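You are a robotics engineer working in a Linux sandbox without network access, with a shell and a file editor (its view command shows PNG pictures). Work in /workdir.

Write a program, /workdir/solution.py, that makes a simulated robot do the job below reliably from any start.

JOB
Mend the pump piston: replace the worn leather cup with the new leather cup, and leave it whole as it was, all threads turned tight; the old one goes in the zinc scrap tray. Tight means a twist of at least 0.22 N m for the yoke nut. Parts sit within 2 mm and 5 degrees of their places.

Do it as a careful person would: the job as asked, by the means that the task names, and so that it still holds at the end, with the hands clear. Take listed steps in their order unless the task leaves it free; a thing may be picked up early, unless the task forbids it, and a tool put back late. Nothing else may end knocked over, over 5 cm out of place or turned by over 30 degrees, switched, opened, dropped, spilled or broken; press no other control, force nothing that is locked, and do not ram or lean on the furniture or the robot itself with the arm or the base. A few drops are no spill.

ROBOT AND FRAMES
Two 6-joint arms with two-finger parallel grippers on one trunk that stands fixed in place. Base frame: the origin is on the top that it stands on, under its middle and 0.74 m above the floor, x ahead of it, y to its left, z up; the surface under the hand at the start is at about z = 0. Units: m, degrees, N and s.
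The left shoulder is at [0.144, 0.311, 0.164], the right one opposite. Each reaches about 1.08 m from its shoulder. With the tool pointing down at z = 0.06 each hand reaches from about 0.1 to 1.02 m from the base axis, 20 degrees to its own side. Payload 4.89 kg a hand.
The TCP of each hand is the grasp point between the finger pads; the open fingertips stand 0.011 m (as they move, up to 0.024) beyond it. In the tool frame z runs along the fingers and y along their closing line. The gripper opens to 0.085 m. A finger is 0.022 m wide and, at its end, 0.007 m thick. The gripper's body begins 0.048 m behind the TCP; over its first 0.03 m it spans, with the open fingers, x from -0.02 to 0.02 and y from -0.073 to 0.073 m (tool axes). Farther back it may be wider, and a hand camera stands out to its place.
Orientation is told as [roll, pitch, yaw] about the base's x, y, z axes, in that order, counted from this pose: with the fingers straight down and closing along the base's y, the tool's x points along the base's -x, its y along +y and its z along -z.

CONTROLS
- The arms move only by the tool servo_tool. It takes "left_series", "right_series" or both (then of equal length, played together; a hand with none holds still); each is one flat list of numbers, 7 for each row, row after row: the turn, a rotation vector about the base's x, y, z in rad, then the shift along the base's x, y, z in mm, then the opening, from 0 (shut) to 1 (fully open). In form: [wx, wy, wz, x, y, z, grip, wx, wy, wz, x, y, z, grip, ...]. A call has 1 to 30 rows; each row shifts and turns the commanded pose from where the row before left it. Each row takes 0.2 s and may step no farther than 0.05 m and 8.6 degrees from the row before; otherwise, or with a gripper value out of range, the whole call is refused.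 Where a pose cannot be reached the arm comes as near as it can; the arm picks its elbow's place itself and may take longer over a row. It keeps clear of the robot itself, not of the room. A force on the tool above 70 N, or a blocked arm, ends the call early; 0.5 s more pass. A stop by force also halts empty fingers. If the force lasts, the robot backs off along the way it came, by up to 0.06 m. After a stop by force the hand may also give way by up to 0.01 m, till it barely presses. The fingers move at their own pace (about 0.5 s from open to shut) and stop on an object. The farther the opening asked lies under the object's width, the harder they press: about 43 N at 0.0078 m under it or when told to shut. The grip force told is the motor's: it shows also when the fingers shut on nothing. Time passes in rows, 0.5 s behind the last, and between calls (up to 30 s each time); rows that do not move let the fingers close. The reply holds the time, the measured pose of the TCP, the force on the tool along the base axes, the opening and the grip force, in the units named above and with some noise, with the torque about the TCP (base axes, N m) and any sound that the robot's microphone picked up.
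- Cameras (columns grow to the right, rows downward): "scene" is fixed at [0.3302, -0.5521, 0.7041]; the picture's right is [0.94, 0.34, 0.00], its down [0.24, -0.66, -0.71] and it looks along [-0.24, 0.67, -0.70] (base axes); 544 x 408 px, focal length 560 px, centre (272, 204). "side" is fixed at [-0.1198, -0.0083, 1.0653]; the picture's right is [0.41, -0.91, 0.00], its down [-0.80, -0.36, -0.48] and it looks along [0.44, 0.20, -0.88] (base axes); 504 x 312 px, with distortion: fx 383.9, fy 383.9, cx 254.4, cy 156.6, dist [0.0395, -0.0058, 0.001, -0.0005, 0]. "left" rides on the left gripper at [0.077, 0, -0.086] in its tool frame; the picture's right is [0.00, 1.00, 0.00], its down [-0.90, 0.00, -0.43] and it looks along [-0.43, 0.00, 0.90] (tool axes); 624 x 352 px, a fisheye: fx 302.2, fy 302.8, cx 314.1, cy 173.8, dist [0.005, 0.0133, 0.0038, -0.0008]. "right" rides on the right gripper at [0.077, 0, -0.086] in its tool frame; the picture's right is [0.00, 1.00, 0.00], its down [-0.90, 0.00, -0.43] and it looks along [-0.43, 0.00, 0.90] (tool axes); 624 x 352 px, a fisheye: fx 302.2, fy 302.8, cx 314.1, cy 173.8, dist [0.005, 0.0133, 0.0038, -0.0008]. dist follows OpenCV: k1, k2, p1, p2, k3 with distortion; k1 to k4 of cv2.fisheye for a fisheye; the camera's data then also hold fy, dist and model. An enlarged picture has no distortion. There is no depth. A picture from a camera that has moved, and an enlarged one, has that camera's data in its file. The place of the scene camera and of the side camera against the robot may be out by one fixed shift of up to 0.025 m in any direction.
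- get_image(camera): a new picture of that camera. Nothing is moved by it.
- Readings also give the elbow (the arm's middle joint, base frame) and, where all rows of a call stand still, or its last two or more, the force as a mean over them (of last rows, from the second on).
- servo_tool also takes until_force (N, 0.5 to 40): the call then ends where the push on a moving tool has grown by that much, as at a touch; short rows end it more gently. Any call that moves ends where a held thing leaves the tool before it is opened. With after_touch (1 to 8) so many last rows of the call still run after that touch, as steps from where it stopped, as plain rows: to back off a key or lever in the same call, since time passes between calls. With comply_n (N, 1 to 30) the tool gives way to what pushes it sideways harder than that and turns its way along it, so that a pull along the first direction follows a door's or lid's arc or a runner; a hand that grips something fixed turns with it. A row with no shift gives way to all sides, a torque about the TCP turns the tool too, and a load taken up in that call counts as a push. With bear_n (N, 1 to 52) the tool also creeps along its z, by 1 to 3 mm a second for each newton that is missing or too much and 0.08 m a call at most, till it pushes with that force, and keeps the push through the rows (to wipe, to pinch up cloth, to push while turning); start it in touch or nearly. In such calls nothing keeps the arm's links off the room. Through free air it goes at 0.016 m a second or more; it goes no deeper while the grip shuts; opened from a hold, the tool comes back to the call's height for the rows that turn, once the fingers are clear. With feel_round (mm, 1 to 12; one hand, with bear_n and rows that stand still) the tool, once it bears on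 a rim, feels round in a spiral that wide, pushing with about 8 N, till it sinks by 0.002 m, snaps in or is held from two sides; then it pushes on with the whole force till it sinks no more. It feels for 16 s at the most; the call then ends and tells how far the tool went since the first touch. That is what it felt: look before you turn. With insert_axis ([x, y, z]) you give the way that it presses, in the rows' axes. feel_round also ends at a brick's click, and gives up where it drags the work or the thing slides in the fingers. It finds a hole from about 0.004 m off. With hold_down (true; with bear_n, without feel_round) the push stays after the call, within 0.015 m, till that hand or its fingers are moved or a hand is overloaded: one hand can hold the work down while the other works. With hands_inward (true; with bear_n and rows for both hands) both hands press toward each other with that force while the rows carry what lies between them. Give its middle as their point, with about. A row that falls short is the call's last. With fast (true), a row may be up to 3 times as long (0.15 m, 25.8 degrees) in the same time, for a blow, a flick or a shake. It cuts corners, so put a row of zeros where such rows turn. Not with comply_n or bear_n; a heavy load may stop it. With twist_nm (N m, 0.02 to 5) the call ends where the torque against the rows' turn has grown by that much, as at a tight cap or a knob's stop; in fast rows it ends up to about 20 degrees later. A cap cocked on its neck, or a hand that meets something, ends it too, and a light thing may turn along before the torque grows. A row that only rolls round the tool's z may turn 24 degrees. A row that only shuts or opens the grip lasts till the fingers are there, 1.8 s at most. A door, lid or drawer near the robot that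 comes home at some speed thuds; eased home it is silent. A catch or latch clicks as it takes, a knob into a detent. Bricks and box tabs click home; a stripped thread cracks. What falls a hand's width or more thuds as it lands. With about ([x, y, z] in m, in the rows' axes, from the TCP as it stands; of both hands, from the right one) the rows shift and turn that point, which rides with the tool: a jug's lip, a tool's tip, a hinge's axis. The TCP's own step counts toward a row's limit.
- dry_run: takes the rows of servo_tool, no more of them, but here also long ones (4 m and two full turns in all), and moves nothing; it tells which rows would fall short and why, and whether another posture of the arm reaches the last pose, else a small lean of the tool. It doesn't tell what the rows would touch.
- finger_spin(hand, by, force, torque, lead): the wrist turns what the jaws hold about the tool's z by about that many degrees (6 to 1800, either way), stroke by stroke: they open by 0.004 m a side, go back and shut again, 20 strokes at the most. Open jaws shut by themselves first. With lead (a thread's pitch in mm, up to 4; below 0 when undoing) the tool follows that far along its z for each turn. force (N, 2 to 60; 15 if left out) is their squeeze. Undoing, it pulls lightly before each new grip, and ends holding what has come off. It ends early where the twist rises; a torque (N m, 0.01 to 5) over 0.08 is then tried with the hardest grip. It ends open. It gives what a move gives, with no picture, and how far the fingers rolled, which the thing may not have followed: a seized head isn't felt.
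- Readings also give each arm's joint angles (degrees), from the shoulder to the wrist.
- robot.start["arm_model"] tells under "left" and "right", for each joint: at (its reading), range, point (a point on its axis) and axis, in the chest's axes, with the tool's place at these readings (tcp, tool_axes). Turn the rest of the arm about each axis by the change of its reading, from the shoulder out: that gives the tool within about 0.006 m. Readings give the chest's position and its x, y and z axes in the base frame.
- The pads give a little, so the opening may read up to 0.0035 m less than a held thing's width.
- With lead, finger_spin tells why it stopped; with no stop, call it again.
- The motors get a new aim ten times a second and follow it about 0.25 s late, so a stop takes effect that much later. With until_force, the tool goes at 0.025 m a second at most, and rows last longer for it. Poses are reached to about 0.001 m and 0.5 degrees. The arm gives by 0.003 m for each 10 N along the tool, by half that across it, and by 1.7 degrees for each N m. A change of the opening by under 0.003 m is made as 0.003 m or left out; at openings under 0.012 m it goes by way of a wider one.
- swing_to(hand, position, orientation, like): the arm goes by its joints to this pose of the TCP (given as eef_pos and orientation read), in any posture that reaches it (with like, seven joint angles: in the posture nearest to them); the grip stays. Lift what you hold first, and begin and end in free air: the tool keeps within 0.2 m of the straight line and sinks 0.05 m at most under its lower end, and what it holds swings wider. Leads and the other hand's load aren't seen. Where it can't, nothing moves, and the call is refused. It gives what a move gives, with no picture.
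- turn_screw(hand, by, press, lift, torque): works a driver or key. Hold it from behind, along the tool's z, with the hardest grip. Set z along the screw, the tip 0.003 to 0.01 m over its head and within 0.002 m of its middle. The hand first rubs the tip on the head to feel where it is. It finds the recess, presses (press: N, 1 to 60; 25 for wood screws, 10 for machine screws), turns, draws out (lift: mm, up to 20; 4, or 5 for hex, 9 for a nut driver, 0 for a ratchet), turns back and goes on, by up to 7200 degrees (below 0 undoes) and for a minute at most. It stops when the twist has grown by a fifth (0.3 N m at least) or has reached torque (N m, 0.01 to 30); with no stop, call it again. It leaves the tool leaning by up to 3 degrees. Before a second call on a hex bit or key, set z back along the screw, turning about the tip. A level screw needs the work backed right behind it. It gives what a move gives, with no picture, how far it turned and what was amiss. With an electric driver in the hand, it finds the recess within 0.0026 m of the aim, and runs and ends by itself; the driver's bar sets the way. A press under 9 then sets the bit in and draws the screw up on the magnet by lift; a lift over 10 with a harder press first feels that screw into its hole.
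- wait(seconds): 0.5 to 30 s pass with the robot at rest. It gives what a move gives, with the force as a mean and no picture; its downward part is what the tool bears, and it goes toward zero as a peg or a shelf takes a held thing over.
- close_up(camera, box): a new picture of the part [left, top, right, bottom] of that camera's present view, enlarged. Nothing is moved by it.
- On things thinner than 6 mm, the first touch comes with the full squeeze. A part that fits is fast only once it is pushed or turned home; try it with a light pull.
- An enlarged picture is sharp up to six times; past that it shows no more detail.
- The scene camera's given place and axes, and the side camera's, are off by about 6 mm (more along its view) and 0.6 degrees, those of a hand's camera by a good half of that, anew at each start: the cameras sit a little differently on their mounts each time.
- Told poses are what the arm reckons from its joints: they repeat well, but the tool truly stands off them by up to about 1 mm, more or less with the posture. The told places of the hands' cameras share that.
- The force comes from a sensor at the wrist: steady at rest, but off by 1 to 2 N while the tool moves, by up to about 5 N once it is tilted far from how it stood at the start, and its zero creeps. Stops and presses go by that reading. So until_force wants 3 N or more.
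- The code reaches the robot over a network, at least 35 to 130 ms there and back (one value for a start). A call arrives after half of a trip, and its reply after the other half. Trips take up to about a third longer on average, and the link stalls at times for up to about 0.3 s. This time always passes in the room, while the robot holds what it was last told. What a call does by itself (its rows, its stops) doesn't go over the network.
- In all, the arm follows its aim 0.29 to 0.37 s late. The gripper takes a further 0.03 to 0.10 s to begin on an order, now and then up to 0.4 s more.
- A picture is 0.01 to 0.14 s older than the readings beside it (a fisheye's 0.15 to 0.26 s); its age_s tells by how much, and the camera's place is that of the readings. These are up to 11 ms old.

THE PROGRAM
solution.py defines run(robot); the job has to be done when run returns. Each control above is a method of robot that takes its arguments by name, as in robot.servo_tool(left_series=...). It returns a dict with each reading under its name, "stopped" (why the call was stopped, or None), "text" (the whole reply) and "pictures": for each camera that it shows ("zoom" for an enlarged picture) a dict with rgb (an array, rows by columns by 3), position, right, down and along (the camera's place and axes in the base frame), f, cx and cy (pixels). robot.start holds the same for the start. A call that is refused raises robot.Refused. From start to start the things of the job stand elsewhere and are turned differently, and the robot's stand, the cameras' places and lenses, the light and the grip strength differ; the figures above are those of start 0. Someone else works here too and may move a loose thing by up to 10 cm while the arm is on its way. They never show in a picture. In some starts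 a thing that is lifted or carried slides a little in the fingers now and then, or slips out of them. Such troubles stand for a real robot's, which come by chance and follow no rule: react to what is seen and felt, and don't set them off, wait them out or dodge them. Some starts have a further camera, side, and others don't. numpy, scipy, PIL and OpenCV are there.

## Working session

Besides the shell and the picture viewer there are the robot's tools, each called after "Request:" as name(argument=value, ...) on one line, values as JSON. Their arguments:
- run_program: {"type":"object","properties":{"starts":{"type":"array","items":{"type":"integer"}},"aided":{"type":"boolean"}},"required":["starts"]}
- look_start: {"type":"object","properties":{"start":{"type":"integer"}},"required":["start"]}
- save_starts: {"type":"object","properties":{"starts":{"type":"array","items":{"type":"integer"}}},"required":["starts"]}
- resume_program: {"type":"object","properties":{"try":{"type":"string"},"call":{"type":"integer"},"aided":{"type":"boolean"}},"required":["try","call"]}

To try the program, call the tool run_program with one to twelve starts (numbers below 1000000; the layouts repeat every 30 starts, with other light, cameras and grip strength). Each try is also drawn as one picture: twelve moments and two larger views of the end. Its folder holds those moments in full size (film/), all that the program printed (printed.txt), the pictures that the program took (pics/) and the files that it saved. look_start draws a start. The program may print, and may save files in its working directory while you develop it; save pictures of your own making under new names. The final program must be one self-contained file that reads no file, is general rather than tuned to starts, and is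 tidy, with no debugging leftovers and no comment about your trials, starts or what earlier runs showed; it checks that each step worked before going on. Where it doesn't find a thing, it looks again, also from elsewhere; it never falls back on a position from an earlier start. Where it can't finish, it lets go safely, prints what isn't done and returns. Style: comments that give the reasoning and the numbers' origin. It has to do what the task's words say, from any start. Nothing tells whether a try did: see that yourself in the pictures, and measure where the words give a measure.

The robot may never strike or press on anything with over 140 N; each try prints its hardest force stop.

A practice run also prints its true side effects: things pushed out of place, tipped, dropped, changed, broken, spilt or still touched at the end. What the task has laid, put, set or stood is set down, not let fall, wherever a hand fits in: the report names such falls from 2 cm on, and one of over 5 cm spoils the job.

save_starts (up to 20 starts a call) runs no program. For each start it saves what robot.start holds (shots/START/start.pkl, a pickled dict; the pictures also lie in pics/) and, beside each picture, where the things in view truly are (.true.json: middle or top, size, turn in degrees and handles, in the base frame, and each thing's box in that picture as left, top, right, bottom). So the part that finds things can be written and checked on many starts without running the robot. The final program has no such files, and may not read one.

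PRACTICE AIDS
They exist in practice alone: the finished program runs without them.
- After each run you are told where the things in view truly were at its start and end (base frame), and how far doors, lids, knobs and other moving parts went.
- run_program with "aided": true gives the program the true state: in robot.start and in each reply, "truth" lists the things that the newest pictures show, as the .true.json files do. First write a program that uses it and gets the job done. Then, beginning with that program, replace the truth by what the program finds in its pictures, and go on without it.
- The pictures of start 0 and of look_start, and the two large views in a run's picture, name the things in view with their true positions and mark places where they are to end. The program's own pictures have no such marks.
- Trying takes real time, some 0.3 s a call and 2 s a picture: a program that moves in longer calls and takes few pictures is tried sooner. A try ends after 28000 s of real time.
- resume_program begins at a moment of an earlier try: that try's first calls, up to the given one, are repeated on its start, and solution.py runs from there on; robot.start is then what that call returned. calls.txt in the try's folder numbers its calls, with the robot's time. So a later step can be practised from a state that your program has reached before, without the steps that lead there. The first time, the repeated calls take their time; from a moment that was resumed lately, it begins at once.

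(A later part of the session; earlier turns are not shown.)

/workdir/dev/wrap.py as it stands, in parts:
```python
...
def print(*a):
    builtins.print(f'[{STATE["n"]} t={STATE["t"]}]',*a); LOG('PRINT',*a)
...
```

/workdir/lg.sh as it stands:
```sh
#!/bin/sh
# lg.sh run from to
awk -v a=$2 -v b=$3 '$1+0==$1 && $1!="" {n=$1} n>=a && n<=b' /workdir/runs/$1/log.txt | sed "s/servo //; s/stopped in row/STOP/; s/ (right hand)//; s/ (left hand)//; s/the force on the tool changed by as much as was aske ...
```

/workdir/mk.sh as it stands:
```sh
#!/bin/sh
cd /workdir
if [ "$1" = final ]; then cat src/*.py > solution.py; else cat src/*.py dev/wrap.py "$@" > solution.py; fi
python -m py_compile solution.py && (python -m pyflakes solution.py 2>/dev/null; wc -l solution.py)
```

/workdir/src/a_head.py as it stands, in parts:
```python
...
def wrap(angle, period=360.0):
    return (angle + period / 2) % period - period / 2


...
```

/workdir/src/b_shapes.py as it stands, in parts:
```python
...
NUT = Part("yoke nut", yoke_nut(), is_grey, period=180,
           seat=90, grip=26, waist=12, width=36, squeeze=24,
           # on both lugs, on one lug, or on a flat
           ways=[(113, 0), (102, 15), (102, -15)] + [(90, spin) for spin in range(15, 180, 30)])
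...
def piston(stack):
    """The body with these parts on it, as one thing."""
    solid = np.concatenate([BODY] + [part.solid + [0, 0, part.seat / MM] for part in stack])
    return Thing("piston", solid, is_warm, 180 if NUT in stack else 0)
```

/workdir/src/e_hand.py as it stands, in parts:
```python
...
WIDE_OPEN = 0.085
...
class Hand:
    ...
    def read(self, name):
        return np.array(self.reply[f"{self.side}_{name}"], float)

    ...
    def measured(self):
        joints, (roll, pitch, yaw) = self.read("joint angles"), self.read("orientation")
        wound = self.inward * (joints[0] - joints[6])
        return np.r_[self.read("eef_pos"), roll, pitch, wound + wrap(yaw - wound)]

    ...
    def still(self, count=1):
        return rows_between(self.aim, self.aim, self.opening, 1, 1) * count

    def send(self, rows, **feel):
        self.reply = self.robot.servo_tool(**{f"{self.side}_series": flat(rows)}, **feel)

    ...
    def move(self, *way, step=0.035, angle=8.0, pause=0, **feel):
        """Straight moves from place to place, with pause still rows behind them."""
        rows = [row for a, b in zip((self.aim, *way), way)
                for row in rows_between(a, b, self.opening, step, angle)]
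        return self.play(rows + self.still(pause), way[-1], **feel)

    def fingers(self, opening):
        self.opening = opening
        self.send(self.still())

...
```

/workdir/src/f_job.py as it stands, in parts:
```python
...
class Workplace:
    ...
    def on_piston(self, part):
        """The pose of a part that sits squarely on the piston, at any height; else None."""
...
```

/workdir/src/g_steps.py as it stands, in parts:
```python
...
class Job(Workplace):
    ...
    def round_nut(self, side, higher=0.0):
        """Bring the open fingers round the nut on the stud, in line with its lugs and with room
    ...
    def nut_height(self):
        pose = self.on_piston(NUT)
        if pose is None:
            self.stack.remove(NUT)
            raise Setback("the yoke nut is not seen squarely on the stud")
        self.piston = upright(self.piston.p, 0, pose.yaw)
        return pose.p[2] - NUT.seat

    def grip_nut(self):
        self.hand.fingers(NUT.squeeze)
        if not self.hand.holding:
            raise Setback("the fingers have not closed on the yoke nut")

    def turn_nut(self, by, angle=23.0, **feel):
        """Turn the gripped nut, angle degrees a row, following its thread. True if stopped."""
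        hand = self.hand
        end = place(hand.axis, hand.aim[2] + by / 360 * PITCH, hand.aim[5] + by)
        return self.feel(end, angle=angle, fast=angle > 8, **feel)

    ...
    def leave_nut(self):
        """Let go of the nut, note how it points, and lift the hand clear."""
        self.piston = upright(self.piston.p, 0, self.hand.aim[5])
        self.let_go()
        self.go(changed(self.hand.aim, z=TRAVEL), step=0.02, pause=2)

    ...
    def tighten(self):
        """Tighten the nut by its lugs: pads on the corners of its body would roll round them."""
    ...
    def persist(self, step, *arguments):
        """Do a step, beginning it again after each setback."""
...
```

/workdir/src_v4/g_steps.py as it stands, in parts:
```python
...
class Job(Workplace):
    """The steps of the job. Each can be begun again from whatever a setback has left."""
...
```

```bash
cd /workdir; f(){ ./lg.sh $1 $2 $3 200 | grep " t=" | sed -E 's/^([0-9]+) . t=[0-9.]+ ([0-9]+) .*-> \[([^]]*)\] \[[^,]*,[^,]*,([^]]*)\] F \[([^]]*)\] T ([^ ]*) ([^ ]*) ([^ ]*).*/\1 n\2 \3 y\4 F\5 T\6 \7/' ; }; f 043_start37 664 720 | awk 'NR%2==1' | paste - - ; echo; f 042_start13 578 625 | paste - -
```

```text
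664 n1 200.2,99.9,130.7 y9.3 F-0.8,0.7,3.4 T-0.02 33.9	666 n2 200.2,99.9,130.7 y9.4 F-1.0,-1.0,5.8 T-0.03 33.9
668 n1 200.2,99.9,130.7 y9.8 F-1.2,-0.5,4.5 T-0.05 33.9	670 n2 200.2,99.9,130.7 y9.9 F0.2,1.6,3.1 T-0.03 33.9
672 n1 200.2,99.9,130.7 y11.0 F-1.3,-1.2,5.7 T-0.03 33.9	674 n2 200.2,99.9,130.7 y11.0 F-0.9,0.4,4.0 T0.05 33.9
676 n1 200.2,99.9,130.7 y11.4 F-1.2,0.1,5.2 T0.0 33.9	678 n2 200.2,99.9,130.7 y11.5 F-1.3,-1.2,5.7 T0.02 33.9
680 n1 200.2,99.9,130.7 y12.5 F-0.9,0.3,5.0 T0.0 33.9	682 n2 200.2,99.9,130.7 y12.5 F-1.5,0.0,5.1 T0.04 33.9
684 n1 200.2,99.9,130.7 y13.0 F-0.8,-0.4,5.0 T-0.04 33.9	686 n2 200.2,99.9,130.7 y13.0 F-0.8,-1.0,4.7 T-0.03 33.9
688 n1 200.2,99.9,130.7 y14.0 F-0.6,0.7,2.8 T-0.03 33.9	690 n2 200.2,99.9,130.7 y14.0 F-1.2,-1.3,5.6 T-0.02 33.9
692 n1 200.2,99.9,130.6 y14.8 F-0.8,0.1,3.9 T-0.01 33.9	694 n2 200.2,99.9,130.6 y14.9 F-1.2,0.2,4.1 T0.04 33.9
696 n1 200.2,99.9,130.6 y15.3 F-0.6,-0.5,3.8 T0.0 33.9	698 n2 200.2,99.9,130.6 y15.4 F-1.4,-0.6,4.2 T0.02 33.9
700 n1 200.2,99.9,130.6 y16.4 F-0.4,0.1,4.5 T-0.02 33.9	702 n2 200.2,99.9,130.6 y16.5 F-0.7,-0.2,4.4 T0.0 33.9
704 n1 200.2,99.9,130.6 y16.9 F-0.5,-0.2,4.7 T-0.01 33.9	706 n2 200.2,99.9,130.6 y16.9 F-1.1,0.5,4.3 T0.04 33.9
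708 n1 200.2,99.9,130.6 y17.9 F-0.2,0.0,4.0 T-0.03 33.9	710 n2 200.2,99.9,130.6 y17.9 F-0.8,-0.1,4.5 T0.02 33.9
712 n1 200.2,99.9,130.6 y18.7 F-1.3,0.4,4.3 T0.02 33.9	714 n2 200.2,99.9,130.6 y18.8 F-0.6,0.0,4.4 T0.04 33.9
716 n1 200.2,99.9,130.6 y19.5 F-0.8,-1.3,4.8 T-0.01 33.9	718 n2 200.3,99.9,130.6 y19.7 F-1.4,-0.2,4.8 T0.05 33.9
720 n1 200.2,100.0,129.6 y19.7 F-0.3,0.2,0.9 T0.02 47.3	

578 n1 300.3,49.8,130.4 y1.3 F-0.1,-0.5,0.2 T0.03 56.1	579 n2 300.3,49.8,130.6 y1.3 F-0.2,-0.5,0.3 T0.03 56.4
580 n2 300.3,49.8,130.6 y1.3 F-0.3,-0.6,0.3 T0.04 56.4	581 n2 300.3,49.8,130.6 y1.3 F-0.1,-0.3,0.4 T0.04 56.4
582 n1 300.4,50.3,130.8 y1.9 F1.1,2.2,0.3 T0.09 34.0	583 n1 300.4,50.3,130.8 y2.0 F0.7,0.1,0.4 T-0.09 34.0
584 n2 300.4,50.3,130.8 y2.2 F0.2,-1.0,1.9 T-0.12 34.0	585 n2 300.4,50.3,130.7 y2.3 F1.3,-0.3,0.4 T0.1 34.0
586 n2 300.4,50.3,130.7 y2.4 F1.3,0.2,0.5 T0.09 34.0	587 n1 300.4,50.3,130.7 y2.5 F0.8,0.5,1.3 T-0.28 34.0
588 n2 300.4,50.3,130.7 y2.7 F0.7,-0.8,0.8 T-0.11 34.0	589 n2 300.5,50.3,130.7 y2.8 F1.4,1.2,0.5 T-0.08 34.0
590 n2 300.5,50.3,130.7 y2.9 F0.3,-0.8,2.5 T-0.26 34.0	591 n1 300.5,50.3,130.7 y3.0 F0.4,0.2,1.2 T-0.52 34.0
592 n2 300.5,50.3,130.6 y3.3 F1.2,-0.6,0.8 T-0.2 34.0	593 n2 300.5,50.3,130.6 y3.4 F1.1,1.1,0.2 T-0.05 34.0
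594 n2 300.5,50.3,130.6 y3.5 F0.4,-0.2,1.4 T-0.4 34.0	595 n1 300.5,50.3,130.6 y3.6 F2.8,4.0,0.5 T-0.29 34.0
596 n2 300.5,50.2,130.6 y3.9 F2.0,2.6,0.5 T-0.53 34.3	597 n2 300.5,50.2,130.5 y4.0 F1.8,3.0,0.9 T-0.6 34.3
598 n2 300.5,50.2,130.5 y4.1 F1.6,3.6,0.7 T-0.47 34.3	599 n1 300.5,50.3,130.5 y4.2 F2.3,3.6,0.6 T-0.78 34.3
600 n2 300.6,50.3,130.6 y4.6 F1.5,3.9,1.1 T-0.57 34.3	601 n2 300.6,50.3,130.5 y4.7 F1.9,3.9,0.6 T-0.49 34.3
602 n2 300.6,50.3,130.5 y4.8 F3.0,3.6,0.7 T-0.31 34.3	603 n1 300.6,50.3,130.5 y5.0 F2.7,3.4,0.7 T-0.69 34.3
604 n2 300.6,50.3,130.5 y5.3 F2.0,4.3,0.8 T-0.45 34.3	605 n2 300.6,50.3,130.5 y5.5 F2.0,4.4,0.6 T-0.29 34.3
606 n2 300.5,50.3,130.5 y5.5 F2.4,2.8,0.7 T-0.52 34.3	607 n1 300.5,50.3,130.5 y5.8 F2.1,3.3,0.4 T-0.78 34.3
608 n2 300.5,50.3,130.5 y6.1 F1.8,3.2,0.8 T-0.68 34.7	609 n2 300.5,50.2,130.5 y6.2 F1.6,4.3,0.6 T-0.48 34.7
610 n2 300.5,50.2,130.5 y6.2 F2.5,3.8,0.5 T-0.15 34.7	611 n1 300.5,50.3,130.5 y6.4 F1.9,3.4,0.5 T-0.74 34.7
612 n2 300.5,50.3,130.5 y6.6 F2.2,2.7,0.3 T-0.65 34.7	613 n2 300.4,50.3,130.5 y6.8 F2.2,3.0,0.4 T-0.36 34.7
614 n2 300.4,50.3,130.5 y6.9 F1.5,3.3,0.3 T-0.65 34.7	615 n1 300.4,50.3,130.5 y7.2 F1.9,4.0,0.8 T-0.73 34.7
616 n2 300.4,50.3,130.5 y7.6 F1.9,2.8,0.2 T-0.71 34.7	617 n2 300.4,50.3,130.5 y7.7 F2.1,4.1,0.2 T-0.3 34.7
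618 n2 300.4,50.3,130.5 y7.8 F1.6,2.5,0.7 T-0.64 34.7	619 n1 300.5,50.3,130.5 y7.9 F2.6,3.0,0.3 T-0.56 34.7
620 n2 300.5,50.3,130.5 y8.4 F2.4,2.8,0.6 T-0.54 35.3	621 n2 300.5,50.3,130.5 y8.5 F2.4,3.5,0.5 T-0.28 35.3
622 n2 300.5,50.3,130.5 y8.6 F2.3,2.7,0.3 T-0.46 35.3	623 n1 300.5,50.3,130.5 y8.8 F2.7,3.3,0.5 T-0.56 35.3
624 n2 300.5,50.3,130.5 y9.2 F2.0,3.2,0.5 T-0.71 35.3	625 n2 300.5,50.3,130.5 y9.5 F2.6,2.9,0.4 T-0.57 35.3
```

```bash
cd /workdir; grep -h "loosen" runs/*/printed.txt | cut -c1-200 | head -40; grep -l "loosen" runs/*/printed.txt
```

```text
[298 t=1016.9] loosen [10, 8, 18, 8, 24, 19, 1, 7, 16, 24, 25, 29, 22, 12, 13, -2, 5, -2, 5, 7, 7, 4, -2, 6] 20.4 34.3
[426 t=823.5] loosen [39, 87, 96, 124, 115, 112, 119, 120, 120, 98, 98, 98, 89, 92, 91, 87] 177.6 179.0
[545 t=1219.5] loosen [47, 60, 63, 73, 82, 54, 48, 36, 39, 37, 28, 17, 7, 6, 6, -1] -8.3 3.4
[562 t=1131.7] loosen [16, 38, 46, 68, 82, 85, 85, 84, 90, 65, 70, 72, 70, 67, 65, 55] -174.2 -172.6
[524 t=867.1] loosen [16, 3, 8, 7, 7, 2, 7, 4, 7, 6, 6, 5, 5, 5, 4, 6] -177.4 -164.7
[660 t=1007.9] loosen [22, 53, 72, 41, 26, 27, 12, 7, 7, -3, 5, 9, 6, 2, 3, 7] 173.6 -174.6
[455 t=783.8] loosen [44, 59, 61, 52, 26, 11, 52, 15, 16, 4, 13, 3, 8, 5, 5, 3] -176.4 -164.4
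[657 t=1222.5] loosen [1, 19, 25, 57, 49, 46, 47, 59, 59, 46, 53, 46, 38, 34, 50, 42, 48, 43] 2.1 4.6
[722 t=1026.7] loosen [1, 4, 2, 2, 3, 4, 2, 2, 3, 4, 4, 1, 1, 0, 2, 1, 1, 2] -174.8 19.6
runs/031_start64/printed.txt
runs/033_start16/printed.txt
runs/033_start64/printed.txt
runs/038_start13/printed.txt
runs/038_start47/printed.txt
runs/038_start64/printed.txt
runs/038_start78/printed.txt
runs/042_start13/printed.txt
runs/043_start37/printed.txt
```

```bash
cd /workdir; grep -n "^62[4-9] \|^647 " runs/043_start37/log.txt | cut -c150-400; grep -n "TRUE" runs/043_start37/log.txt | tail -14; sed -n '626,630p;645,648p' runs/043_start37/calls.txt | cut -c1-150; grep -ih "sound\|crack\|click\|thud" runs/04[0-3]*/log.txt | cut -c150-330 | sort | uniq -c | sort -rn | head
```

```text
35:      TRUE spreader ring [0.2, 0.1, 0.076] -136.0 0 [0.062, 0.09]
36:      TRUE yoke nut [0.136, 0.305, 0.018] -60.0 90 [-0.002, 0.038]
37:      TRUE worn leather cup [0.2, -0.15, 0.013] -177.0 0 [0.004, 0.021]
38:      TRUE scrap [0.2, -0.15, 0.004] -90.0 None 
123:      TRUE yoke nut [0.101, 0.12, 0.064] -61.0 90 [0.044, 0.084]
131:      TRUE yoke nut [0.101, 0.12, 0.018] -60.0 90 [-0.002, 0.038]
174:      TRUE yoke nut [0.045, 0.166, 0.018] -135.0 90 [-0.002, 0.038]
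220:      TRUE yoke nut [0.101, 0.121, 0.069] 143.0 10 [0.046, 0.092]
228:      TRUE yoke nut [0.096, 0.124, 0.02] 141.0 0 [0.0, 0.04]
253:      TRUE yoke nut [0.201, 0.1, 0.146] 99.0 0 [0.126, 0.166]
265:      TRUE yoke nut [0.2, 0.1, 0.118] 9.0 0 [0.098, 0.138]
320:      TRUE yoke nut [0.2, 0.1, 0.11] 105.0 0 [0.09, 0.13]
366:      TRUE yoke nut [0.2, 0.1, 0.11] 96.0 0 [0.09, 0.13]
474:      TRUE yoke nut [0.2, 0.1, 0.11] 110.0 0 [0.09, 0.13]
626 903.1 s servo_tool
627 904.1 s servo_tool
628 905.6 s servo_tool
629 907.0 s servo_tool
630 907.1 s close_up
645 949.7 s servo_tool
646 950.8 s servo_tool
647 952.0 s servo_tool
648 952.8 s servo_tool
      1  (right hand): the held thing left the tool; the commanded pose is now the measured one
```

```bash
cd /workdir; ls runs/043_start37/*.bin; python dev/resume.py 043_start37 630 > dev/r.py
cat > dev/x2.py <<'EOF'
def steps(j,d,n):
    h=j.hand; out=[]
    for i in range(n):
        h.send([[0,0,np.radians(d),0,0,0,h.opening/WIDE_OPEN]]); h.aim=h.aim+[0,0,0,0,0,d]
        ts=[round(float(h.read('wrist_torque')[2])*100)]
        for k in range(2): h.send(h.still(2)); ts.append(round(float(h.read('wrist_torque')[2])*100))
        p=j.on_piston(NUT) if i%2 else None
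        out.append(f'h{h.measured[5]%180:.1f} '+(f'n{p.yaw%180:.1f} ' if p else '')+' '.join(map(str,ts)))
    print(d,' | '.join(out))
def _run(robot):
    j=Job(robot); h=j.hand; h.aim=h.measured; h.opening=NUT.squeeze
    h.send(h.still(1))
    steps(j,0.8,14)
    steps(j,-0.8,16)
    steps(j,0.8,16)
EOF
./mk.sh dev/r.py dev/x2.py
```

```text
runs/043_start37/state_356.bin
runs/043_start37/state_630.bin
1700 solution.py
```

Request:
resume_program(try="043_start37", call=627, aided=true)

```text
start 37: the program ran to its end; ended at 1057 s after 164 calls; force stops 0; side effects: none; picture: runs/044_start37/film.png
truly, at the start (base frame, m): new leather cup middle [0.197, 0.35, 0.009], turned -146.0 degrees; spreader ring middle [0.2, 0.1, 0.076], turned -90.0 degrees; yoke nut middle [0.2, 0.1, 0.11], turned -90.0 degrees; worn leather cup middle [0.2, 0.1, 0.067], turned -90.0 degrees; scrap top [0.2, -0.15, 0.004], turned -90.0 degrees; tool box lid middle [0.519, 0.55, 0.167], turned to -0.0 degrees (shut 0.0, open 105.0); tool box middle [0.52, 0.55, 0.062], turned -92.0 degrees; leaflet middle [0.487, 0.086, 0.133], turned -82.0 degrees; pipe wrench middle [0.33, 0.57, 0.015], turned -84.0 degrees; oil can middle [0.42, -0.26, 0.093], turned -75.0 degrees; zinc scrap tray middle [0.2, -0.15, 0.011], turned -90.0 degrees
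truly, at the end (base frame, m): new leather cup middle [0.2, 0.101, 0.067], turned -169.0 degrees; spreader ring middle [0.2, 0.1, 0.076], turned -141.0 degrees; yoke nut middle [0.136, 0.306, 0.018], turned -59.0 degrees; worn leather cup middle [0.2, -0.15, 0.013], turned -177.0 degrees; scrap top [0.2, -0.15, 0.004], turned -90.0 degrees; zinc scrap tray middle [0.2, -0.15, 0.011], turned -90.0 degrees; leaflet middle [0.487, 0.086, 0.133], turned -82.0 degrees
truly, parts that move: tool box lid turns from 0 (shut) to 105 (open) degrees: -0 at the start, -0 to -0 on the way, -0 at the end
[682 t=953.0] 0.8 h97.4 0 0 0 | h98.4 1 2 1 | h98.9 1 1 1 | h100.1 1 1 1 | h100.6 1 1 1 | h101.6 1 2 1 | h102.5 1 0 0 | h103.0 0 0 0 | h104.2 2 2 2 | h104.7 0 0 0 | h105.6 0 -1 -1 | h106.1 1 0 0 | h107.1 0 1 1 | h107.8 2 1 1
[738 t=1004.7] -0.8 h107.3 0 0 0 | h106.3 0 0 0 | h105.8 0 -1 0 | h104.8 0 0 -1 | h104.3 1 1 1 | h103.3 0 -1 0 | h102.6 0 -1 -1 | h101.6 0 0 0 | h100.7 1 1 1 | h100.2 -1 -1 -1 | h99.0 0 0 0 | h98.5 -1 0 -1 | h97.5 0 -1 -1 | h97.0 -1 -1 0 | h96.0 0 -1 0 | h95.5 0 0 0
[794 t=1056.8] 0.8 h96.0 -1 0 -1 | h96.5 0 -1 0 | h97.5 1 1 1 | h98.5 1 0 0 | h99.0 -1 -1 -1 | h100.0 0 1 0 | h100.5 -1 -1 0 | h101.5 -2 -2 -1 | h102.2 0 0 0 | h103.2 1 1 0 | h104.1 0 1 1 | h104.6 1 1 1 | h105.8 0 0 -1 | h106.3 -1 -2 -2 | h107.4 -2 -2 -1 | h107.9 -1 -1 -1
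cpu 13 robot 1056.8
```

```bash
cd /workdir; cat > dev/x3.py <<'EOF'
def loos(j,side,n=14):
    h=j.hand; j.round_nut(side,0.014); y0=j.piston.yaw
    z=float(h.read('wrist_torque')[2]); j.grip_nut(); out=[f"g{-(float(h.read('wrist_torque')[2])-z)*100:.0f} Fz{h.read('force')[2]:.0f}"]
    for i in range(n):
        j.turn_nut(1.0); a=float(h.read('wrist_torque')[2]); h.send(h.still(2)); b=float(h.read('wrist_torque')[2])
        p=j.on_piston(NUT) if i%3==1 else None
        out.append((f'n{p.yaw%180:.1f}:' if p else '')+f'{-(a-z)*100:.0f},{-(b-z)*100:.0f}')
    j.turn_nut(12,angle=3)
    j.leave_nut(); j.nut_height(); print(f'loosen {y0%180:.1f}',' '.join(out),f'{j.piston.yaw%180:.1f}')
def _run(robot):
    j=Job(robot); j.persist(j.get_ready)
    loos(j,-1)
    for k in range(3):
        j.tighten(); loos(j,-1,9)
EOF
./mk.sh dev/x3.py
```

```text
1674 solution.py
```

Request:
run_program(starts=[37,47,5,13], aided=true)

```text
start 37: the program ran to its end; ended at 508 s after 415 calls; force stops 0; side effects: none; picture: runs/045_start37/film.png
truly, at the start (base frame, m): new leather cup middle [0.197, 0.35, 0.009], turned -146.0 degrees; spreader ring middle [0.2, 0.1, 0.076], turned -90.0 degrees; yoke nut middle [0.2, 0.1, 0.11], turned -90.0 degrees; worn leather cup middle [0.2, 0.1, 0.067], turned -90.0 degrees; scrap top [0.2, -0.15, 0.004], turned -90.0 degrees; tool box lid middle [0.519, 0.55, 0.167], turned to -0.0 degrees (shut 0.0, open 105.0); tool box middle [0.52, 0.55, 0.062], turned -92.0 degrees; leaflet middle [0.487, 0.086, 0.133], turned -82.0 degrees; pipe wrench middle [0.33, 0.57, 0.015], turned -84.0 degrees; oil can middle [0.42, -0.26, 0.093], turned -75.0 degrees; zinc scrap tray middle [0.2, -0.15, 0.011],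 turned -90.0 degrees
truly, at the end (base frame, m): new leather cup middle [0.197, 0.35, 0.009], turned -146.0 degrees; spreader ring middle [0.201, 0.1, 0.076], turned -91.0 degrees; yoke nut middle [0.2, 0.1, 0.11], turned -87.0 degrees; worn leather cup middle [0.2, 0.1, 0.067], turned -90.0 degrees; scrap top [0.2, -0.15, 0.004], turned -90.0 degrees; leaflet middle [0.487, 0.086, 0.133], turned -82.0 degrees; zinc scrap tray middle [0.2, -0.15, 0.011], turned -90.0 degrees
truly, parts that move: tool box lid turns from 0 (shut) to 105 (open) degrees: -0 at the start, -0 to -0 on the way, -0 at the end
[83 t=132.1] loosen 180.0 g-2 Fz2 10,-1 n1.9:7,2 -2,-3 10,7 n4.6:-1,2 -1,4 4,-4 n7.4:5,-0 3,1 -7,-2 n10.7:1,-1 2,2 4,-0 n13.9:-1,-2 25.7
[140 t=195.6] tight 25.9:0 -9.0:4 -10.3:4 -11.2:4 -12.1:1 -13.0:7 -14.1:6 -15.0:11 -15.8:17 -16.9:31 -18.1:25 -18.7:35 -19.7:33
[175 t=237.0] tight 161.4:1 160.8:22 160.0:46 159.2:43 158.1:45 157.2:49 156.1:54
[208 t=274.0] loosen 159.0 g-0 Fz1 47,35 n159.7:63,59 74,68 40,43 n161.8:48,32 35,28 31,18 n165.9:28,28 23,15 178.9
[265 t=338.9] tight 179.1:2 172.3:6 171.4:6 170.5:4 169.4:5 168.4:7 167.5:5 166.4:8 165.5:10 164.4:21 163.7:17 162.6:31 161.6:24
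[296 t=371.6] tight 162.6:2 161.8:19 160.9:42 160.0:44 159.2:51 158.4:49
[329 t=409.2] loosen 160.1 g-1 Fz3 41,36 n160.8:65,46 37,24 33,21 n164.2:31,34 22,16 25,15 n167.6:17,6 19,11 0.0
[382 t=470.7] tight 180.6:0 169.4:0 168.4:6 167.6:15 166.7:8 166.0:18 164.6:13 164.0:18 163.0:38 162.1:39 161.3:48 160.5:49
[415 t=507.7] loosen 162.4 g-0 Fz1 42,43 n163.9:38,27 27,17 20,17 n166.6:13,9 17,4 14,7 n170.1:9,4 11,2 2.2
cpu 59 robot 507.7

start 47: the program ran to its end; ended at 400 s after 306 calls; force stops 0; side effects: none; picture: runs/045_start47/film.png
truly, at the start (base frame, m): new leather cup middle [0.276, 0.159, 0.009], turned -96.0 degrees; spreader ring middle [0.2, 0.0, 0.076], turned -90.0 degrees; yoke nut middle [0.2, 0.0, 0.11], turned -90.0 degrees; worn leather cup middle [0.2, 0.0, 0.067], turned -90.0 degrees; scrap top [0.2, -0.25, 0.004], turned -90.0 degrees; tool box lid middle [0.519, 0.45, 0.167], turned to -0.0 degrees (shut 0.0, open 105.0); oil can middle [0.42, -0.36, 0.093], turned -75.0 degrees; leaflet middle [0.517, -0.029, 0.133], turned -91.0 degrees; tool box middle [0.52, 0.45, 0.062], turned -92.0 degrees
truly, at the end (base frame, m): new leather cup middle [0.276, 0.159, 0.009], turned -96.0 degrees; spreader ring middle [0.2, 0.001, 0.076], turned -90.0 degrees; yoke nut middle [0.2, 0.0, 0.11], turned -90.0 degrees; worn leather cup middle [0.2, 0.0, 0.067], turned -90.0 degrees; scrap top [0.2, -0.25, 0.004], turned -90.0 degrees; zinc scrap tray middle [0.2, -0.25, 0.011], turned -90.0 degrees; leaflet middle [0.517, -0.029, 0.133], turned -91.0 degrees
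truly, parts that move: tool box lid turns from 0 (shut) to 105 (open) degrees: -0 at the start, -0 to -0 on the way, -0 at the end
[88 t=152.6] loosen 0.0 g5 Fz0 7,-4 n2.2:1,-6 8,-10 -7,-0 n5.1:4,-7 -5,5 -0,-6 n8.0:3,3 -1,-6 -1,2 n11.2:2,-6 -4,-2 3,3 n14.2:-3,-1 25.9
[145 t=224.9] tight 26.1:0 -15.6:-1 -16.6:14 -17.5:-1 -18.5:3 -19.5:38 -20.3:17 -21.2:20 -22.4:9 -23.0:60 -23.6:57 -24.7:11 -25.6:69
[178 t=257.7] loosen 156.6 g-30 Fz3 67,36 n157.7:67,15 51,15 48,17 n160.9:24,24 17,-0 19,-0 n164.4:17,-7 18,-4 176.7
[207 t=293.2] tight -2.9:1 -20.1:-7 -20.7:35 -21.4:75 -22.2:29 -23.1:89
[240 t=326.9] loosen 159.3 g-23 Fz2 36,-8 n160.4:48,32 31,-14 -1,24 n163.4:12,-15 24,15 1,7 n166.6:13,4 27,7 179.1
[273 t=366.8] tight -0.8:1 -18.7:27 -19.4:43 -20.5:10 -21.3:76 -21.9:28 -22.8:71
[306 t=400.0] loosen 159.4 g-10 Fz2 34,31 n160.7:30,17 24,14 17,-7 n164.2:15,-1 4,-14 6,-5 n167.2:20,7 15,-18 179.5
cpu 57 robot 400.0

start 5: the program ran to its end; ended at 529 s after 396 calls; force stops 0; side effects: none; picture: runs/045_start5/film.png
truly, at the start (base frame, m): new leather cup middle [0.174, 0.101, 0.009], turned -115.0 degrees; spreader ring middle [0.3, 0.1, 0.076], turned -90.0 degrees; yoke nut middle [0.3, 0.1, 0.11], turned -90.0 degrees; worn leather cup middle [0.3, 0.1, 0.067], turned -90.0 degrees; scrap top [0.3, -0.15, 0.004], turned -90.0 degrees; oil can middle [0.52, -0.26, 0.093], turned -75.0 degrees; tool box lid middle [0.619, 0.55, 0.167], turned to -0.0 degrees (shut 0.0, open 105.0); leaflet middle [0.55, 0.119, 0.133], turned -90.0 degrees; zinc scrap tray middle [0.3, -0.15, 0.011], turned -90.0 degrees; tool box middle [0.62, 0.55, 0.062], turned -92.0 degrees; wood varnish tin middle [0.46, -0.47, 0.059], turned -90.0 degrees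; wooden mallet middle [0.69, -0.35, 0.03], turned -86.0 degrees
truly, at the end (base frame, m): new leather cup middle [0.174, 0.101, 0.009], turned -115.0 degrees; spreader ring middle [0.3, 0.1, 0.076], turned -90.0 degrees; yoke nut middle [0.3, 0.1, 0.11], turned -88.0 degrees; worn leather cup middle [0.3, 0.1, 0.067], turned -90.0 degrees; scrap top [0.3, -0.15, 0.004], turned -90.0 degrees; leaflet middle [0.55, 0.119, 0.133], turned -90.0 degrees; zinc scrap tray middle [0.3, -0.15, 0.011], turned -90.0 degrees
truly, parts that move: tool box lid turns from 0 (shut) to 105 (open) degrees: -0 at the start, -0 to -0 on the way, -0 at the end
[83 t=136.1] loosen 179.8 g-5 Fz1 9,6 n2.0:3,1 3,1 -0,3 n5.3:7,3 4,2 7,6 n8.2:4,3 4,4 3,2 n11.3:1,2 2,1 2,1 n14.4:3,3 26.1
[140 t=205.4] tight 26.1:3 -5.8:6 -6.8:5 -7.8:6 -8.7:4 -9.7:2 -10.9:4 -11.9:6 -12.8:11 -13.7:10 -14.8:17 -15.6:13 -16.8:22
[183 t=260.7] tight 163.5:3 163.0:21 162.0:35 160.9:29 160.0:38 159.0:34 158.2:42 157.6:53 156.7:65
[216 t=302.2] loosen 159.4 g-1 Fz2 48,43 n159.5:68,52 61,68 59,43 n162.1:96,33 36,28 33,25 n165.5:21,22 17,9 179.1
[273 t=374.8] tight 178.9:0 168.2:3 167.3:10 166.4:9 165.6:23 164.5:27 163.5:27 162.5:33 161.9:42 160.7:42 159.8:35 159.1:57 158.2:62
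[306 t=415.0] loosen 160.7 g-3 Fz2 43,31 n161.2:65,46 26,24 25,33 n164.8:33,13 45,24 52,38 n167.5:22,21 19,9 1.1
[363 t=487.7] tight 180.9:1 169.9:7 169.0:5 167.9:3 167.2:19 166.1:22 165.4:27 164.4:33 163.4:33 162.5:37 161.6:46 160.6:48 159.6:47
[396 t=528.9] loosen 161.5 g5 Fz2 39,26 n162.0:57,42 34,20 36,23 n165.0:32,26 21,8 31,19 n169.0:18,22 20,19 1.8
cpu 56 robot 528.9

start 13: the program ran to its end; ended at 591 s after 444 calls; force stops 0; side effects: none; picture: runs/045_start13/film.png
truly, at the start (base frame, m): new leather cup middle [0.321, 0.194, 0.009], turned -160.0 degrees; spreader ring middle [0.3, 0.05, 0.076], turned -90.0 degrees; yoke nut middle [0.3, 0.05, 0.11], turned -90.0 degrees; worn leather cup middle [0.3, 0.05, 0.067], turned -90.0 degrees; scrap top [0.3, -0.2, 0.004], turned -90.0 degrees; leaflet middle [0.534, 0.045, 0.133], turned -90.0 degrees; tool box lid middle [0.619, 0.5, 0.167], turned to -0.0 degrees (shut 0.0, open 105.0); oil can middle [0.52, -0.31, 0.093], turned -75.0 degrees; tool box middle [0.62, 0.5, 0.062], turned -92.0 degrees; zinc scrap tray middle [0.3, -0.2, 0.011], turned -90.0 degrees; pipe wrench middle [0.43, 0.52, 0.015], turned -84.0 degrees
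truly, at the end (base frame, m): new leather cup middle [0.321, 0.194, 0.009], turned -160.0 degrees; spreader ring middle [0.3, 0.05, 0.076], turned -90.0 degrees; yoke nut middle [0.3, 0.05, 0.11], turned -115.0 degrees; worn leather cup middle [0.3, 0.05, 0.066], turned -90.0 degrees; scrap top [0.3, -0.2, 0.004], turned -90.0 degrees; leaflet middle [0.534, 0.045, 0.133], turned -90.0 degrees; zinc scrap tray middle [0.3, -0.2, 0.011], turned -90.0 degrees
truly, parts that move: tool box lid turns from 0 (shut) to 105 (open) degrees: -0 at the start, -0 to -0 on the way, -0 at the end
[89 t=147.3] loosen 179.2 g3 Fz3 5,3 n1.1:4,3 3,4 4,4 n4.2:4,1 3,-2 2,-3 n7.3:3,-3 -3,-1 -0,3 n10.3:-3,2 2,4 3,-2 n13.4:-2,2 24.8
[146 t=217.6] tight 25.0:2 -9.7:5 -10.7:5 -11.6:6 -12.5:11 -13.4:8 -14.4:15 -15.4:11 -16.4:22 -17.3:24 -18.4:32 -19.1:31 -20.0:33
[173 t=254.1] tight 160.6:1 160.1:23 159.3:46 158.5:53 157.3:52
[206 t=295.1] loosen 159.4 g-5 Fz3 42,38 n160.1:49,48 70,42 46,34 n162.1:27,24 49,42 21,12 n166.1:28,9 33,3 178.5
[263 t=366.5] tight 179.2:0 174.6:4 173.7:8 172.7:6 171.7:5 170.6:-2 169.6:7 168.7:5 167.5:5 166.6:5 165.8:13 164.6:17 163.8:21
[294 t=403.2] tight 163.8:1 160.4:20 159.6:46 158.7:44 157.6:46 156.9:55
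[327 t=444.3] loosen 158.8 g-5 Fz1 39,26 n159.2:47,40 69,57 81,50 n160.2:54,59 49,31 30,17 n164.2:23,40 28,16 177.6
[384 t=514.8] tight 177.8:1 173.1:6 172.1:1 171.1:3 169.9:8 168.9:7 168.0:7 167.1:7 165.8:17 165.0:11 164.3:20 163.1:24 162.5:32
[411 t=548.0] tight 162.5:1 153.5:24 152.7:49 151.9:53 150.7:66
[444 t=590.7] loosen 153.4 g-9 Fz3 34,27 n153.9:45,42 68,40 84,51 n154.0:86,64 60,53 80,67 n154.5:90,68 75,65 154.2
cpu 60 robot 590.7
```

```bash
cd /workdir; cat > dev/x3.py <<'EOF'
def steps(j,d,n,z,lim=9):
    h=j.hand; out=[]; ts=[0,0]
    for i in range(n):
        j.turn_nut(d); a=float(h.read('wrist_torque')[2])-z; ts.append(a)
        p=j.on_piston(NUT) if i%4==3 else None
        out.append(f'{a*100:.0f}'+(f'(n{wrap(p.yaw,180):.1f})' if p else ''))
        if np.mean(ts[-3:])>lim: break
    print(d,' '.join(out),'Fz',h.read('force')[2],'h',round(wrap(h.measured[5],180),1))
def _run(robot):
    j=Job(robot); j.persist(j.get_ready); h=j.hand
    x,y=j.piston.p[:2]; mode='A' if x<0.25 and y>0.07 else 'B' if y>0.07 else 'C' if x>0.25 else 'D'
    print('mode',mode)
    j.round_nut(0,0.0 if mode=='D' else 0.014); z=float(h.read('wrist_torque')[2])
    if mode in 'AB': h.fingers(0.0355)
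    else: j.grip_nut()
    if mode=='B': steps(j,1,20,z)
    steps(j,-1,64,z,0.5)
    for k in range(7):
        j.leave_nut(); j.round_nut(0,0.014); z=float(h.read('wrist_torque')[2]); y0=wrap(j.piston.yaw,180)
        if k%2: h.move(h.aim+[0,0.0006,0,0,0,0])
        j.grip_nut(); print('regrip',round(y0,1),h.read('force'))
        steps(j,-1,16,z,0.42)
    j.leave_nut()
EOF
./mk.sh dev/x3.py
```

```text
1683 solution.py
```

Request:
run_program(starts=[37,5,13,47], aided=true)

```text
start 37: the program ran to its end; ended at 240 s after 174 calls; force stops 0; side effects: none; picture: runs/046_start37/film.png
truly, at the start (base frame, m): new leather cup middle [0.197, 0.35, 0.009], turned -146.0 degrees; spreader ring middle [0.2, 0.1, 0.076], turned -90.0 degrees; yoke nut middle [0.2, 0.1, 0.11], turned -90.0 degrees; worn leather cup middle [0.2, 0.1, 0.067], turned -90.0 degrees; scrap top [0.2, -0.15, 0.004], turned -90.0 degrees; tool box lid middle [0.519, 0.55, 0.167], turned to -0.0 degrees (shut 0.0, open 105.0); tool box middle [0.52, 0.55, 0.062], turned -92.0 degrees; leaflet middle [0.487, 0.086, 0.133], turned -82.0 degrees; pipe wrench middle [0.33, 0.57, 0.015], turned -84.0 degrees; oil can middle [0.42, -0.26, 0.093], turned -75.0 degrees; zinc scrap tray middle [0.2, -0.15, 0.011], turned -90.0 degrees
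truly, at the end (base frame, m): new leather cup middle [0.197, 0.35, 0.009], turned -146.0 degrees; spreader ring middle [0.2, 0.1, 0.076], turned -90.0 degrees; yoke nut middle [0.2, 0.1, 0.11], turned -120.0 degrees; worn leather cup middle [0.2, 0.1, 0.066], turned -90.0 degrees; scrap top [0.2, -0.15, 0.004], turned -90.0 degrees; leaflet middle [0.487, 0.086, 0.133], turned -82.0 degrees; zinc scrap tray middle [0.2, -0.15, 0.011], turned -90.0 degrees
truly, parts that move: tool box lid turns from 0 (shut) to 105 (open) degrees: -0 at the start, -0 to -0 on the way, -0 at the end
[41 t=88.8] mode A
[83 t=127.5] -1 0 0 2 2(n0.4) -1 0 2 2(n0.1) 5 1 6 5(n0.0) 9 0 15 8(n-1.4) 10 12 20 15(n-5.7) 17 14 22 27(n-9.7) 35 40 31 33(n-13.4) 61 60 Fz 0.9 h -29.0
[90 t=145.4] regrip -13.6 [0.  3.1 0.5]
[93 t=147.9] -1 41 46 68 Fz 0.2 h -15.4
[101 t=157.8] regrip -14.5 [ 0.1 -0.3  2.2]
[121 t=173.3] -1 6 4 5 6(n-17.9) 5 10 12 12(n-22.0) 11 14 14 10(n-26.3) 13 15 18 30(n-29.6) Fz 3.0 h -29.9
[128 t=187.3] regrip -29.6 [-1.2 -0.8  1.9]
[131 t=189.9] -1 36 45 77 Fz 1.1 h -31.3
[139 t=199.2] regrip -30.2 [-2.  -2.8  2.8]
[142 t=202.5] -1 35 75 86 Fz 0.1 h -31.9
[149 t=211.7] regrip -30.4 [-0.2  0.3  2.9]
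[152 t=214.2] -1 42 84 91 Fz 0.6 h -31.9
[160 t=223.4] regrip -30.3 [-2.5 -3.3  3.5]
[162 t=226.0] -1 57 76 Fz 0.6 h -31.3
[169 t=235.2] regrip -30.4 [-0.9 -0.9  1.6]
[172 t=237.8] -1 46 66 85 Fz 0.7 h -32.0
cpu 50 robot 240.2

start 5: the program ran to its end; ended at 270 s after 209 calls; force stops 0; side effects: none; picture: runs/046_start5/film.png
truly, at the start (base frame, m): new leather cup middle [0.174, 0.101, 0.009], turned -115.0 degrees; spreader ring middle [0.3, 0.1, 0.076], turned -90.0 degrees; yoke nut middle [0.3, 0.1, 0.11], turned -90.0 degrees; worn leather cup middle [0.3, 0.1, 0.067], turned -90.0 degrees; scrap top [0.3, -0.15, 0.004], turned -90.0 degrees; oil can middle [0.52, -0.26, 0.093], turned -75.0 degrees; tool box lid middle [0.619, 0.55, 0.167], turned to -0.0 degrees (shut 0.0, open 105.0); leaflet middle [0.55, 0.119, 0.133], turned -90.0 degrees; zinc scrap tray middle [0.3, -0.15, 0.011], turned -90.0 degrees; tool box middle [0.62, 0.55, 0.062], turned -92.0 degrees; wood varnish tin middle [0.46, -0.47, 0.059], turned -90.0 degrees; wooden mallet middle [0.69, -0.35, 0.03], turned -86.0 degrees
truly, at the end (base frame, m): new leather cup middle [0.174, 0.101, 0.009], turned -115.0 degrees; spreader ring middle [0.3, 0.1, 0.076], turned -90.0 degrees; yoke nut middle [0.3, 0.1, 0.11], turned -110.0 degrees; worn leather cup middle [0.3, 0.1, 0.066], turned -90.0 degrees; scrap top [0.3, -0.15, 0.004], turned -90.0 degrees; leaflet middle [0.55, 0.119, 0.133], turned -90.0 degrees; zinc scrap tray middle [0.3, -0.15, 0.011], turned -90.0 degrees
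truly, parts that move: tool box lid turns from 0 (shut) to 105 (open) degrees: -0 at the start, -0 to -0 on the way, -0 at the end
[41 t=88.9] mode B
[71 t=120.3] 1 -1 1 -2 -2(n0.1) 0 -1 -4 -4(n-0.4) -3 -8 -7 -9(n-0.6) -7 -5 -10 -11(n1.5) -10 -10 -9 -8(n6.0) Fz 0.5 h 19.7
[133 t=178.4] -1 2 -1 -1 -3(n6.2) -1 0 -1 -1(n6.5) -1 -1 0 -2(n6.6) -2 -1 -1 -1(n6.5) -1 0 -2 -1(n6.4) -1 0 -2 0(n6.3) 2 3 2 8(n5.6) 8 9 11 11(n1.0) 11 13 15 15(n-2.5) 11 11 11 13(n-7.0) 23 19 20 22(n-11.1) 28 22 30 57(n-14.0) 63 60 Fz -0.1 h -28.5
[140 t=187.7] regrip -13.9 [0.9 2.6 0. ]
[146 t=193.3] -1 15 26 38 40(n-16.3) 49 Fz 0.5 h -17.8
[154 t=203.6] regrip -17.4 [-1.4 -3.6  1.3]
[157 t=206.5] -1 53 73 26 Fz 0.7 h -19.9
[164 t=216.0] regrip -19.1 [-0.1  0.2  0.4]
[166 t=218.0] -1 53 75 Fz 0.8 h -19.8
[174 t=228.0] regrip -19.1 [-0.8 -3.4 -0.1]
[177 t=230.9] -1 50 72 88 Fz 1.4 h -20.5
[184 t=240.4] regrip -19.4 [-0.1 -0.3  3.1]
[187 t=243.3] -1 51 53 95 Fz 0.1 h -21.1
[195 t=253.3] regrip -19.7 [ 0.  -0.7 -0.1]
[197 t=255.2] -1 48 81 Fz -0.4 h -20.7
[204 t=264.2] regrip -19.7 [ 0.  -0.2  2. ]
[207 t=267.1] -1 46 79 85 Fz 0.9 h -21.3
cpu 53 robot 269.8

start 13: the program ran to its end; ended at 225 s after 159 calls; force stops 0; side effects: none; picture: runs/046_start13/film.png
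truly, at the start (base frame, m): new leather cup middle [0.321, 0.194, 0.009], turned -160.0 degrees; spreader ring middle [0.3, 0.05, 0.076], turned -90.0 degrees; yoke nut middle [0.3, 0.05, 0.11], turned -90.0 degrees; worn leather cup middle [0.3, 0.05, 0.067], turned -90.0 degrees; scrap top [0.3, -0.2, 0.004], turned -90.0 degrees; leaflet middle [0.534, 0.045, 0.133], turned -90.0 degrees; tool box lid middle [0.619, 0.5, 0.167], turned to -0.0 degrees (shut 0.0, open 105.0); oil can middle [0.52, -0.31, 0.093], turned -75.0 degrees; tool box middle [0.62, 0.5, 0.062], turned -92.0 degrees; zinc scrap tray middle [0.3, -0.2, 0.011], turned -90.0 degrees; pipe wrench middle [0.43, 0.52, 0.015], turned -84.0 degrees
truly, at the end (base frame, m): new leather cup middle [0.321, 0.194, 0.009], turned -160.0 degrees; spreader ring middle [0.3, 0.05, 0.076], turned -90.0 degrees; yoke nut middle [0.3, 0.05, 0.11], turned -120.0 degrees; worn leather cup middle [0.3, 0.05, 0.066], turned -90.0 degrees; scrap top [0.3, -0.2, 0.004], turned -90.0 degrees; leaflet middle [0.534, 0.045, 0.133], turned -90.0 degrees; zinc scrap tray middle [0.3, -0.2, 0.011], turned -90.0 degrees
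truly, parts that move: tool box lid turns from 0 (shut) to 105 (open) degrees: -0 at the start, -0 to -0 on the way, -0 at the end
[43 t=91.4] mode C
[73 t=122.5] -1 10 8 15 13(n-4.3) 17 16 18 17(n-8.3) 17 12 17 14(n-11.8) 23 17 27 30(n-16.0) 38 42 40 72(n-18.5) Fz 1.3 h -19.5
[80 t=132.4] regrip -18.9 [ 1.   1.3 -0.1]
[83 t=135.3] -1 48 71 78 Fz 1.9 h -20.5
[91 t=145.6] regrip -19.2 [-1.6 -1.8  2.5]
[93 t=147.6] -1 54 79 Fz 0.8 h -20.3
[100 t=157.2] regrip -19.2 [0.9 1.8 0.3]
[116 t=172.3] -1 9 11 12 14(n-23.0) 12 11 8 12(n-27.2) 17 20 23 47(n-30.4) 70 Fz 0.5 h -31.1
[124 t=182.4] regrip -30.7 [-0.8 -1.6  1.6]
[127 t=185.3] -1 50 76 83 Fz 0.2 h -32.4
[134 t=194.5] regrip -30.8 [ 0.3 -0.1  0.3]
[137 t=197.4] -1 52 67 84 Fz 0.3 h -32.6
[145 t=207.5] regrip -30.9 [0.6 0.  0.3]
[147 t=209.4] -1 51 85 Fz 0.9 h -31.7
[154 t=218.9] regrip -30.8 [ 0.1 -0.2  2.7]
[157 t=221.8] -1 49 74 81 Fz 0.6 h -32.4
cpu 47 robot 224.5

start 47: the program ran to its end; ended at 244 s after 179 calls; force stops 0; side effects: none; picture: runs/046_start47/film.png
truly, at the start (base frame, m): new leather cup middle [0.276, 0.159, 0.009], turned -96.0 degrees; spreader ring middle [0.2, 0.0, 0.076], turned -90.0 degrees; yoke nut middle [0.2, 0.0, 0.11], turned -90.0 degrees; worn leather cup middle [0.2, 0.0, 0.067], turned -90.0 degrees; scrap top [0.2, -0.25, 0.004], turned -90.0 degrees; tool box lid middle [0.519, 0.45, 0.167], turned to -0.0 degrees (shut 0.0, open 105.0); oil can middle [0.42, -0.36, 0.093], turned -75.0 degrees; leaflet middle [0.517, -0.029, 0.133], turned -91.0 degrees; tool box middle [0.52, 0.45, 0.062], turned -92.0 degrees
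truly, at the end (base frame, m): new leather cup middle [0.276, 0.159, 0.009], turned -96.0 degrees; spreader ring middle [0.2, 0.0, 0.076], turned -90.0 degrees; yoke nut middle [0.2, 0.0, 0.11], turned -128.0 degrees; worn leather cup middle [0.2, 0.0, 0.066], turned -90.0 degrees; scrap top [0.2, -0.25, 0.004], turned -90.0 degrees; zinc scrap tray middle [0.2, -0.25, 0.011], turned -90.0 degrees; leaflet middle [0.517, -0.029, 0.133], turned -91.0 degrees
truly, parts that move: tool box lid turns from 0 (shut) to 105 (open) degrees: -0 at the start, -0 to -0 on the way, -0 at the end
[45 t=104.8] mode D
[90 t=146.2] -1 5 4 3 2(n-5.7) 7 7 7 7(n-7.2) 6 6 7 4(n-11.2) -3 6 6 3(n-17.3) 1 -3 7 -4(n-21.2) 1 32 12 42(n-22.5) 41 44 37 37(n-22.6) 34 38 60 75(n-22.7) Fz -0.2 h -31.3
[97 t=156.3] regrip -22.8 [-1.4 -3.9  0.4]
[100 t=159.0] -1 18 41 111 Fz -0.1 h -24.1
[108 t=168.3] regrip -22.6 [-1.2 -2.6 -0.5]
[111 t=171.0] -1 33 87 81 Fz -0.4 h -24.1
[118 t=179.6] regrip -22.8 [-0.2 -1.8 -0.5]
[120 t=181.6] -1 61 87 Fz -0.3 h -23.5
[128 t=190.9] regrip -22.8 [-1.9 -4.8 -0.3]
[131 t=193.5] -1 30 96 60 Fz -0.6 h -24.3
[138 t=202.0] regrip -23.0 [ 0.3  1.1 -0.2]
[156 t=217.1] -1 0 13 7 -1(n-27.3) 0 22 6 19(n-30.9) 27 44 39 16(n-34.5) 45 44 68 Fz 0.9 h -36.9
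[164 t=226.6] regrip -36.0 [-2.8 -2.9  0.8]
[167 t=229.3] -1 45 69 68 Fz 4.3 h -38.2
[174 t=238.8] regrip -37.7 [ 0.9  0.6 -0.3]
[177 t=241.5] -1 10 70 98 Fz 2.0 h -38.9
cpu 50 robot 244.0
```

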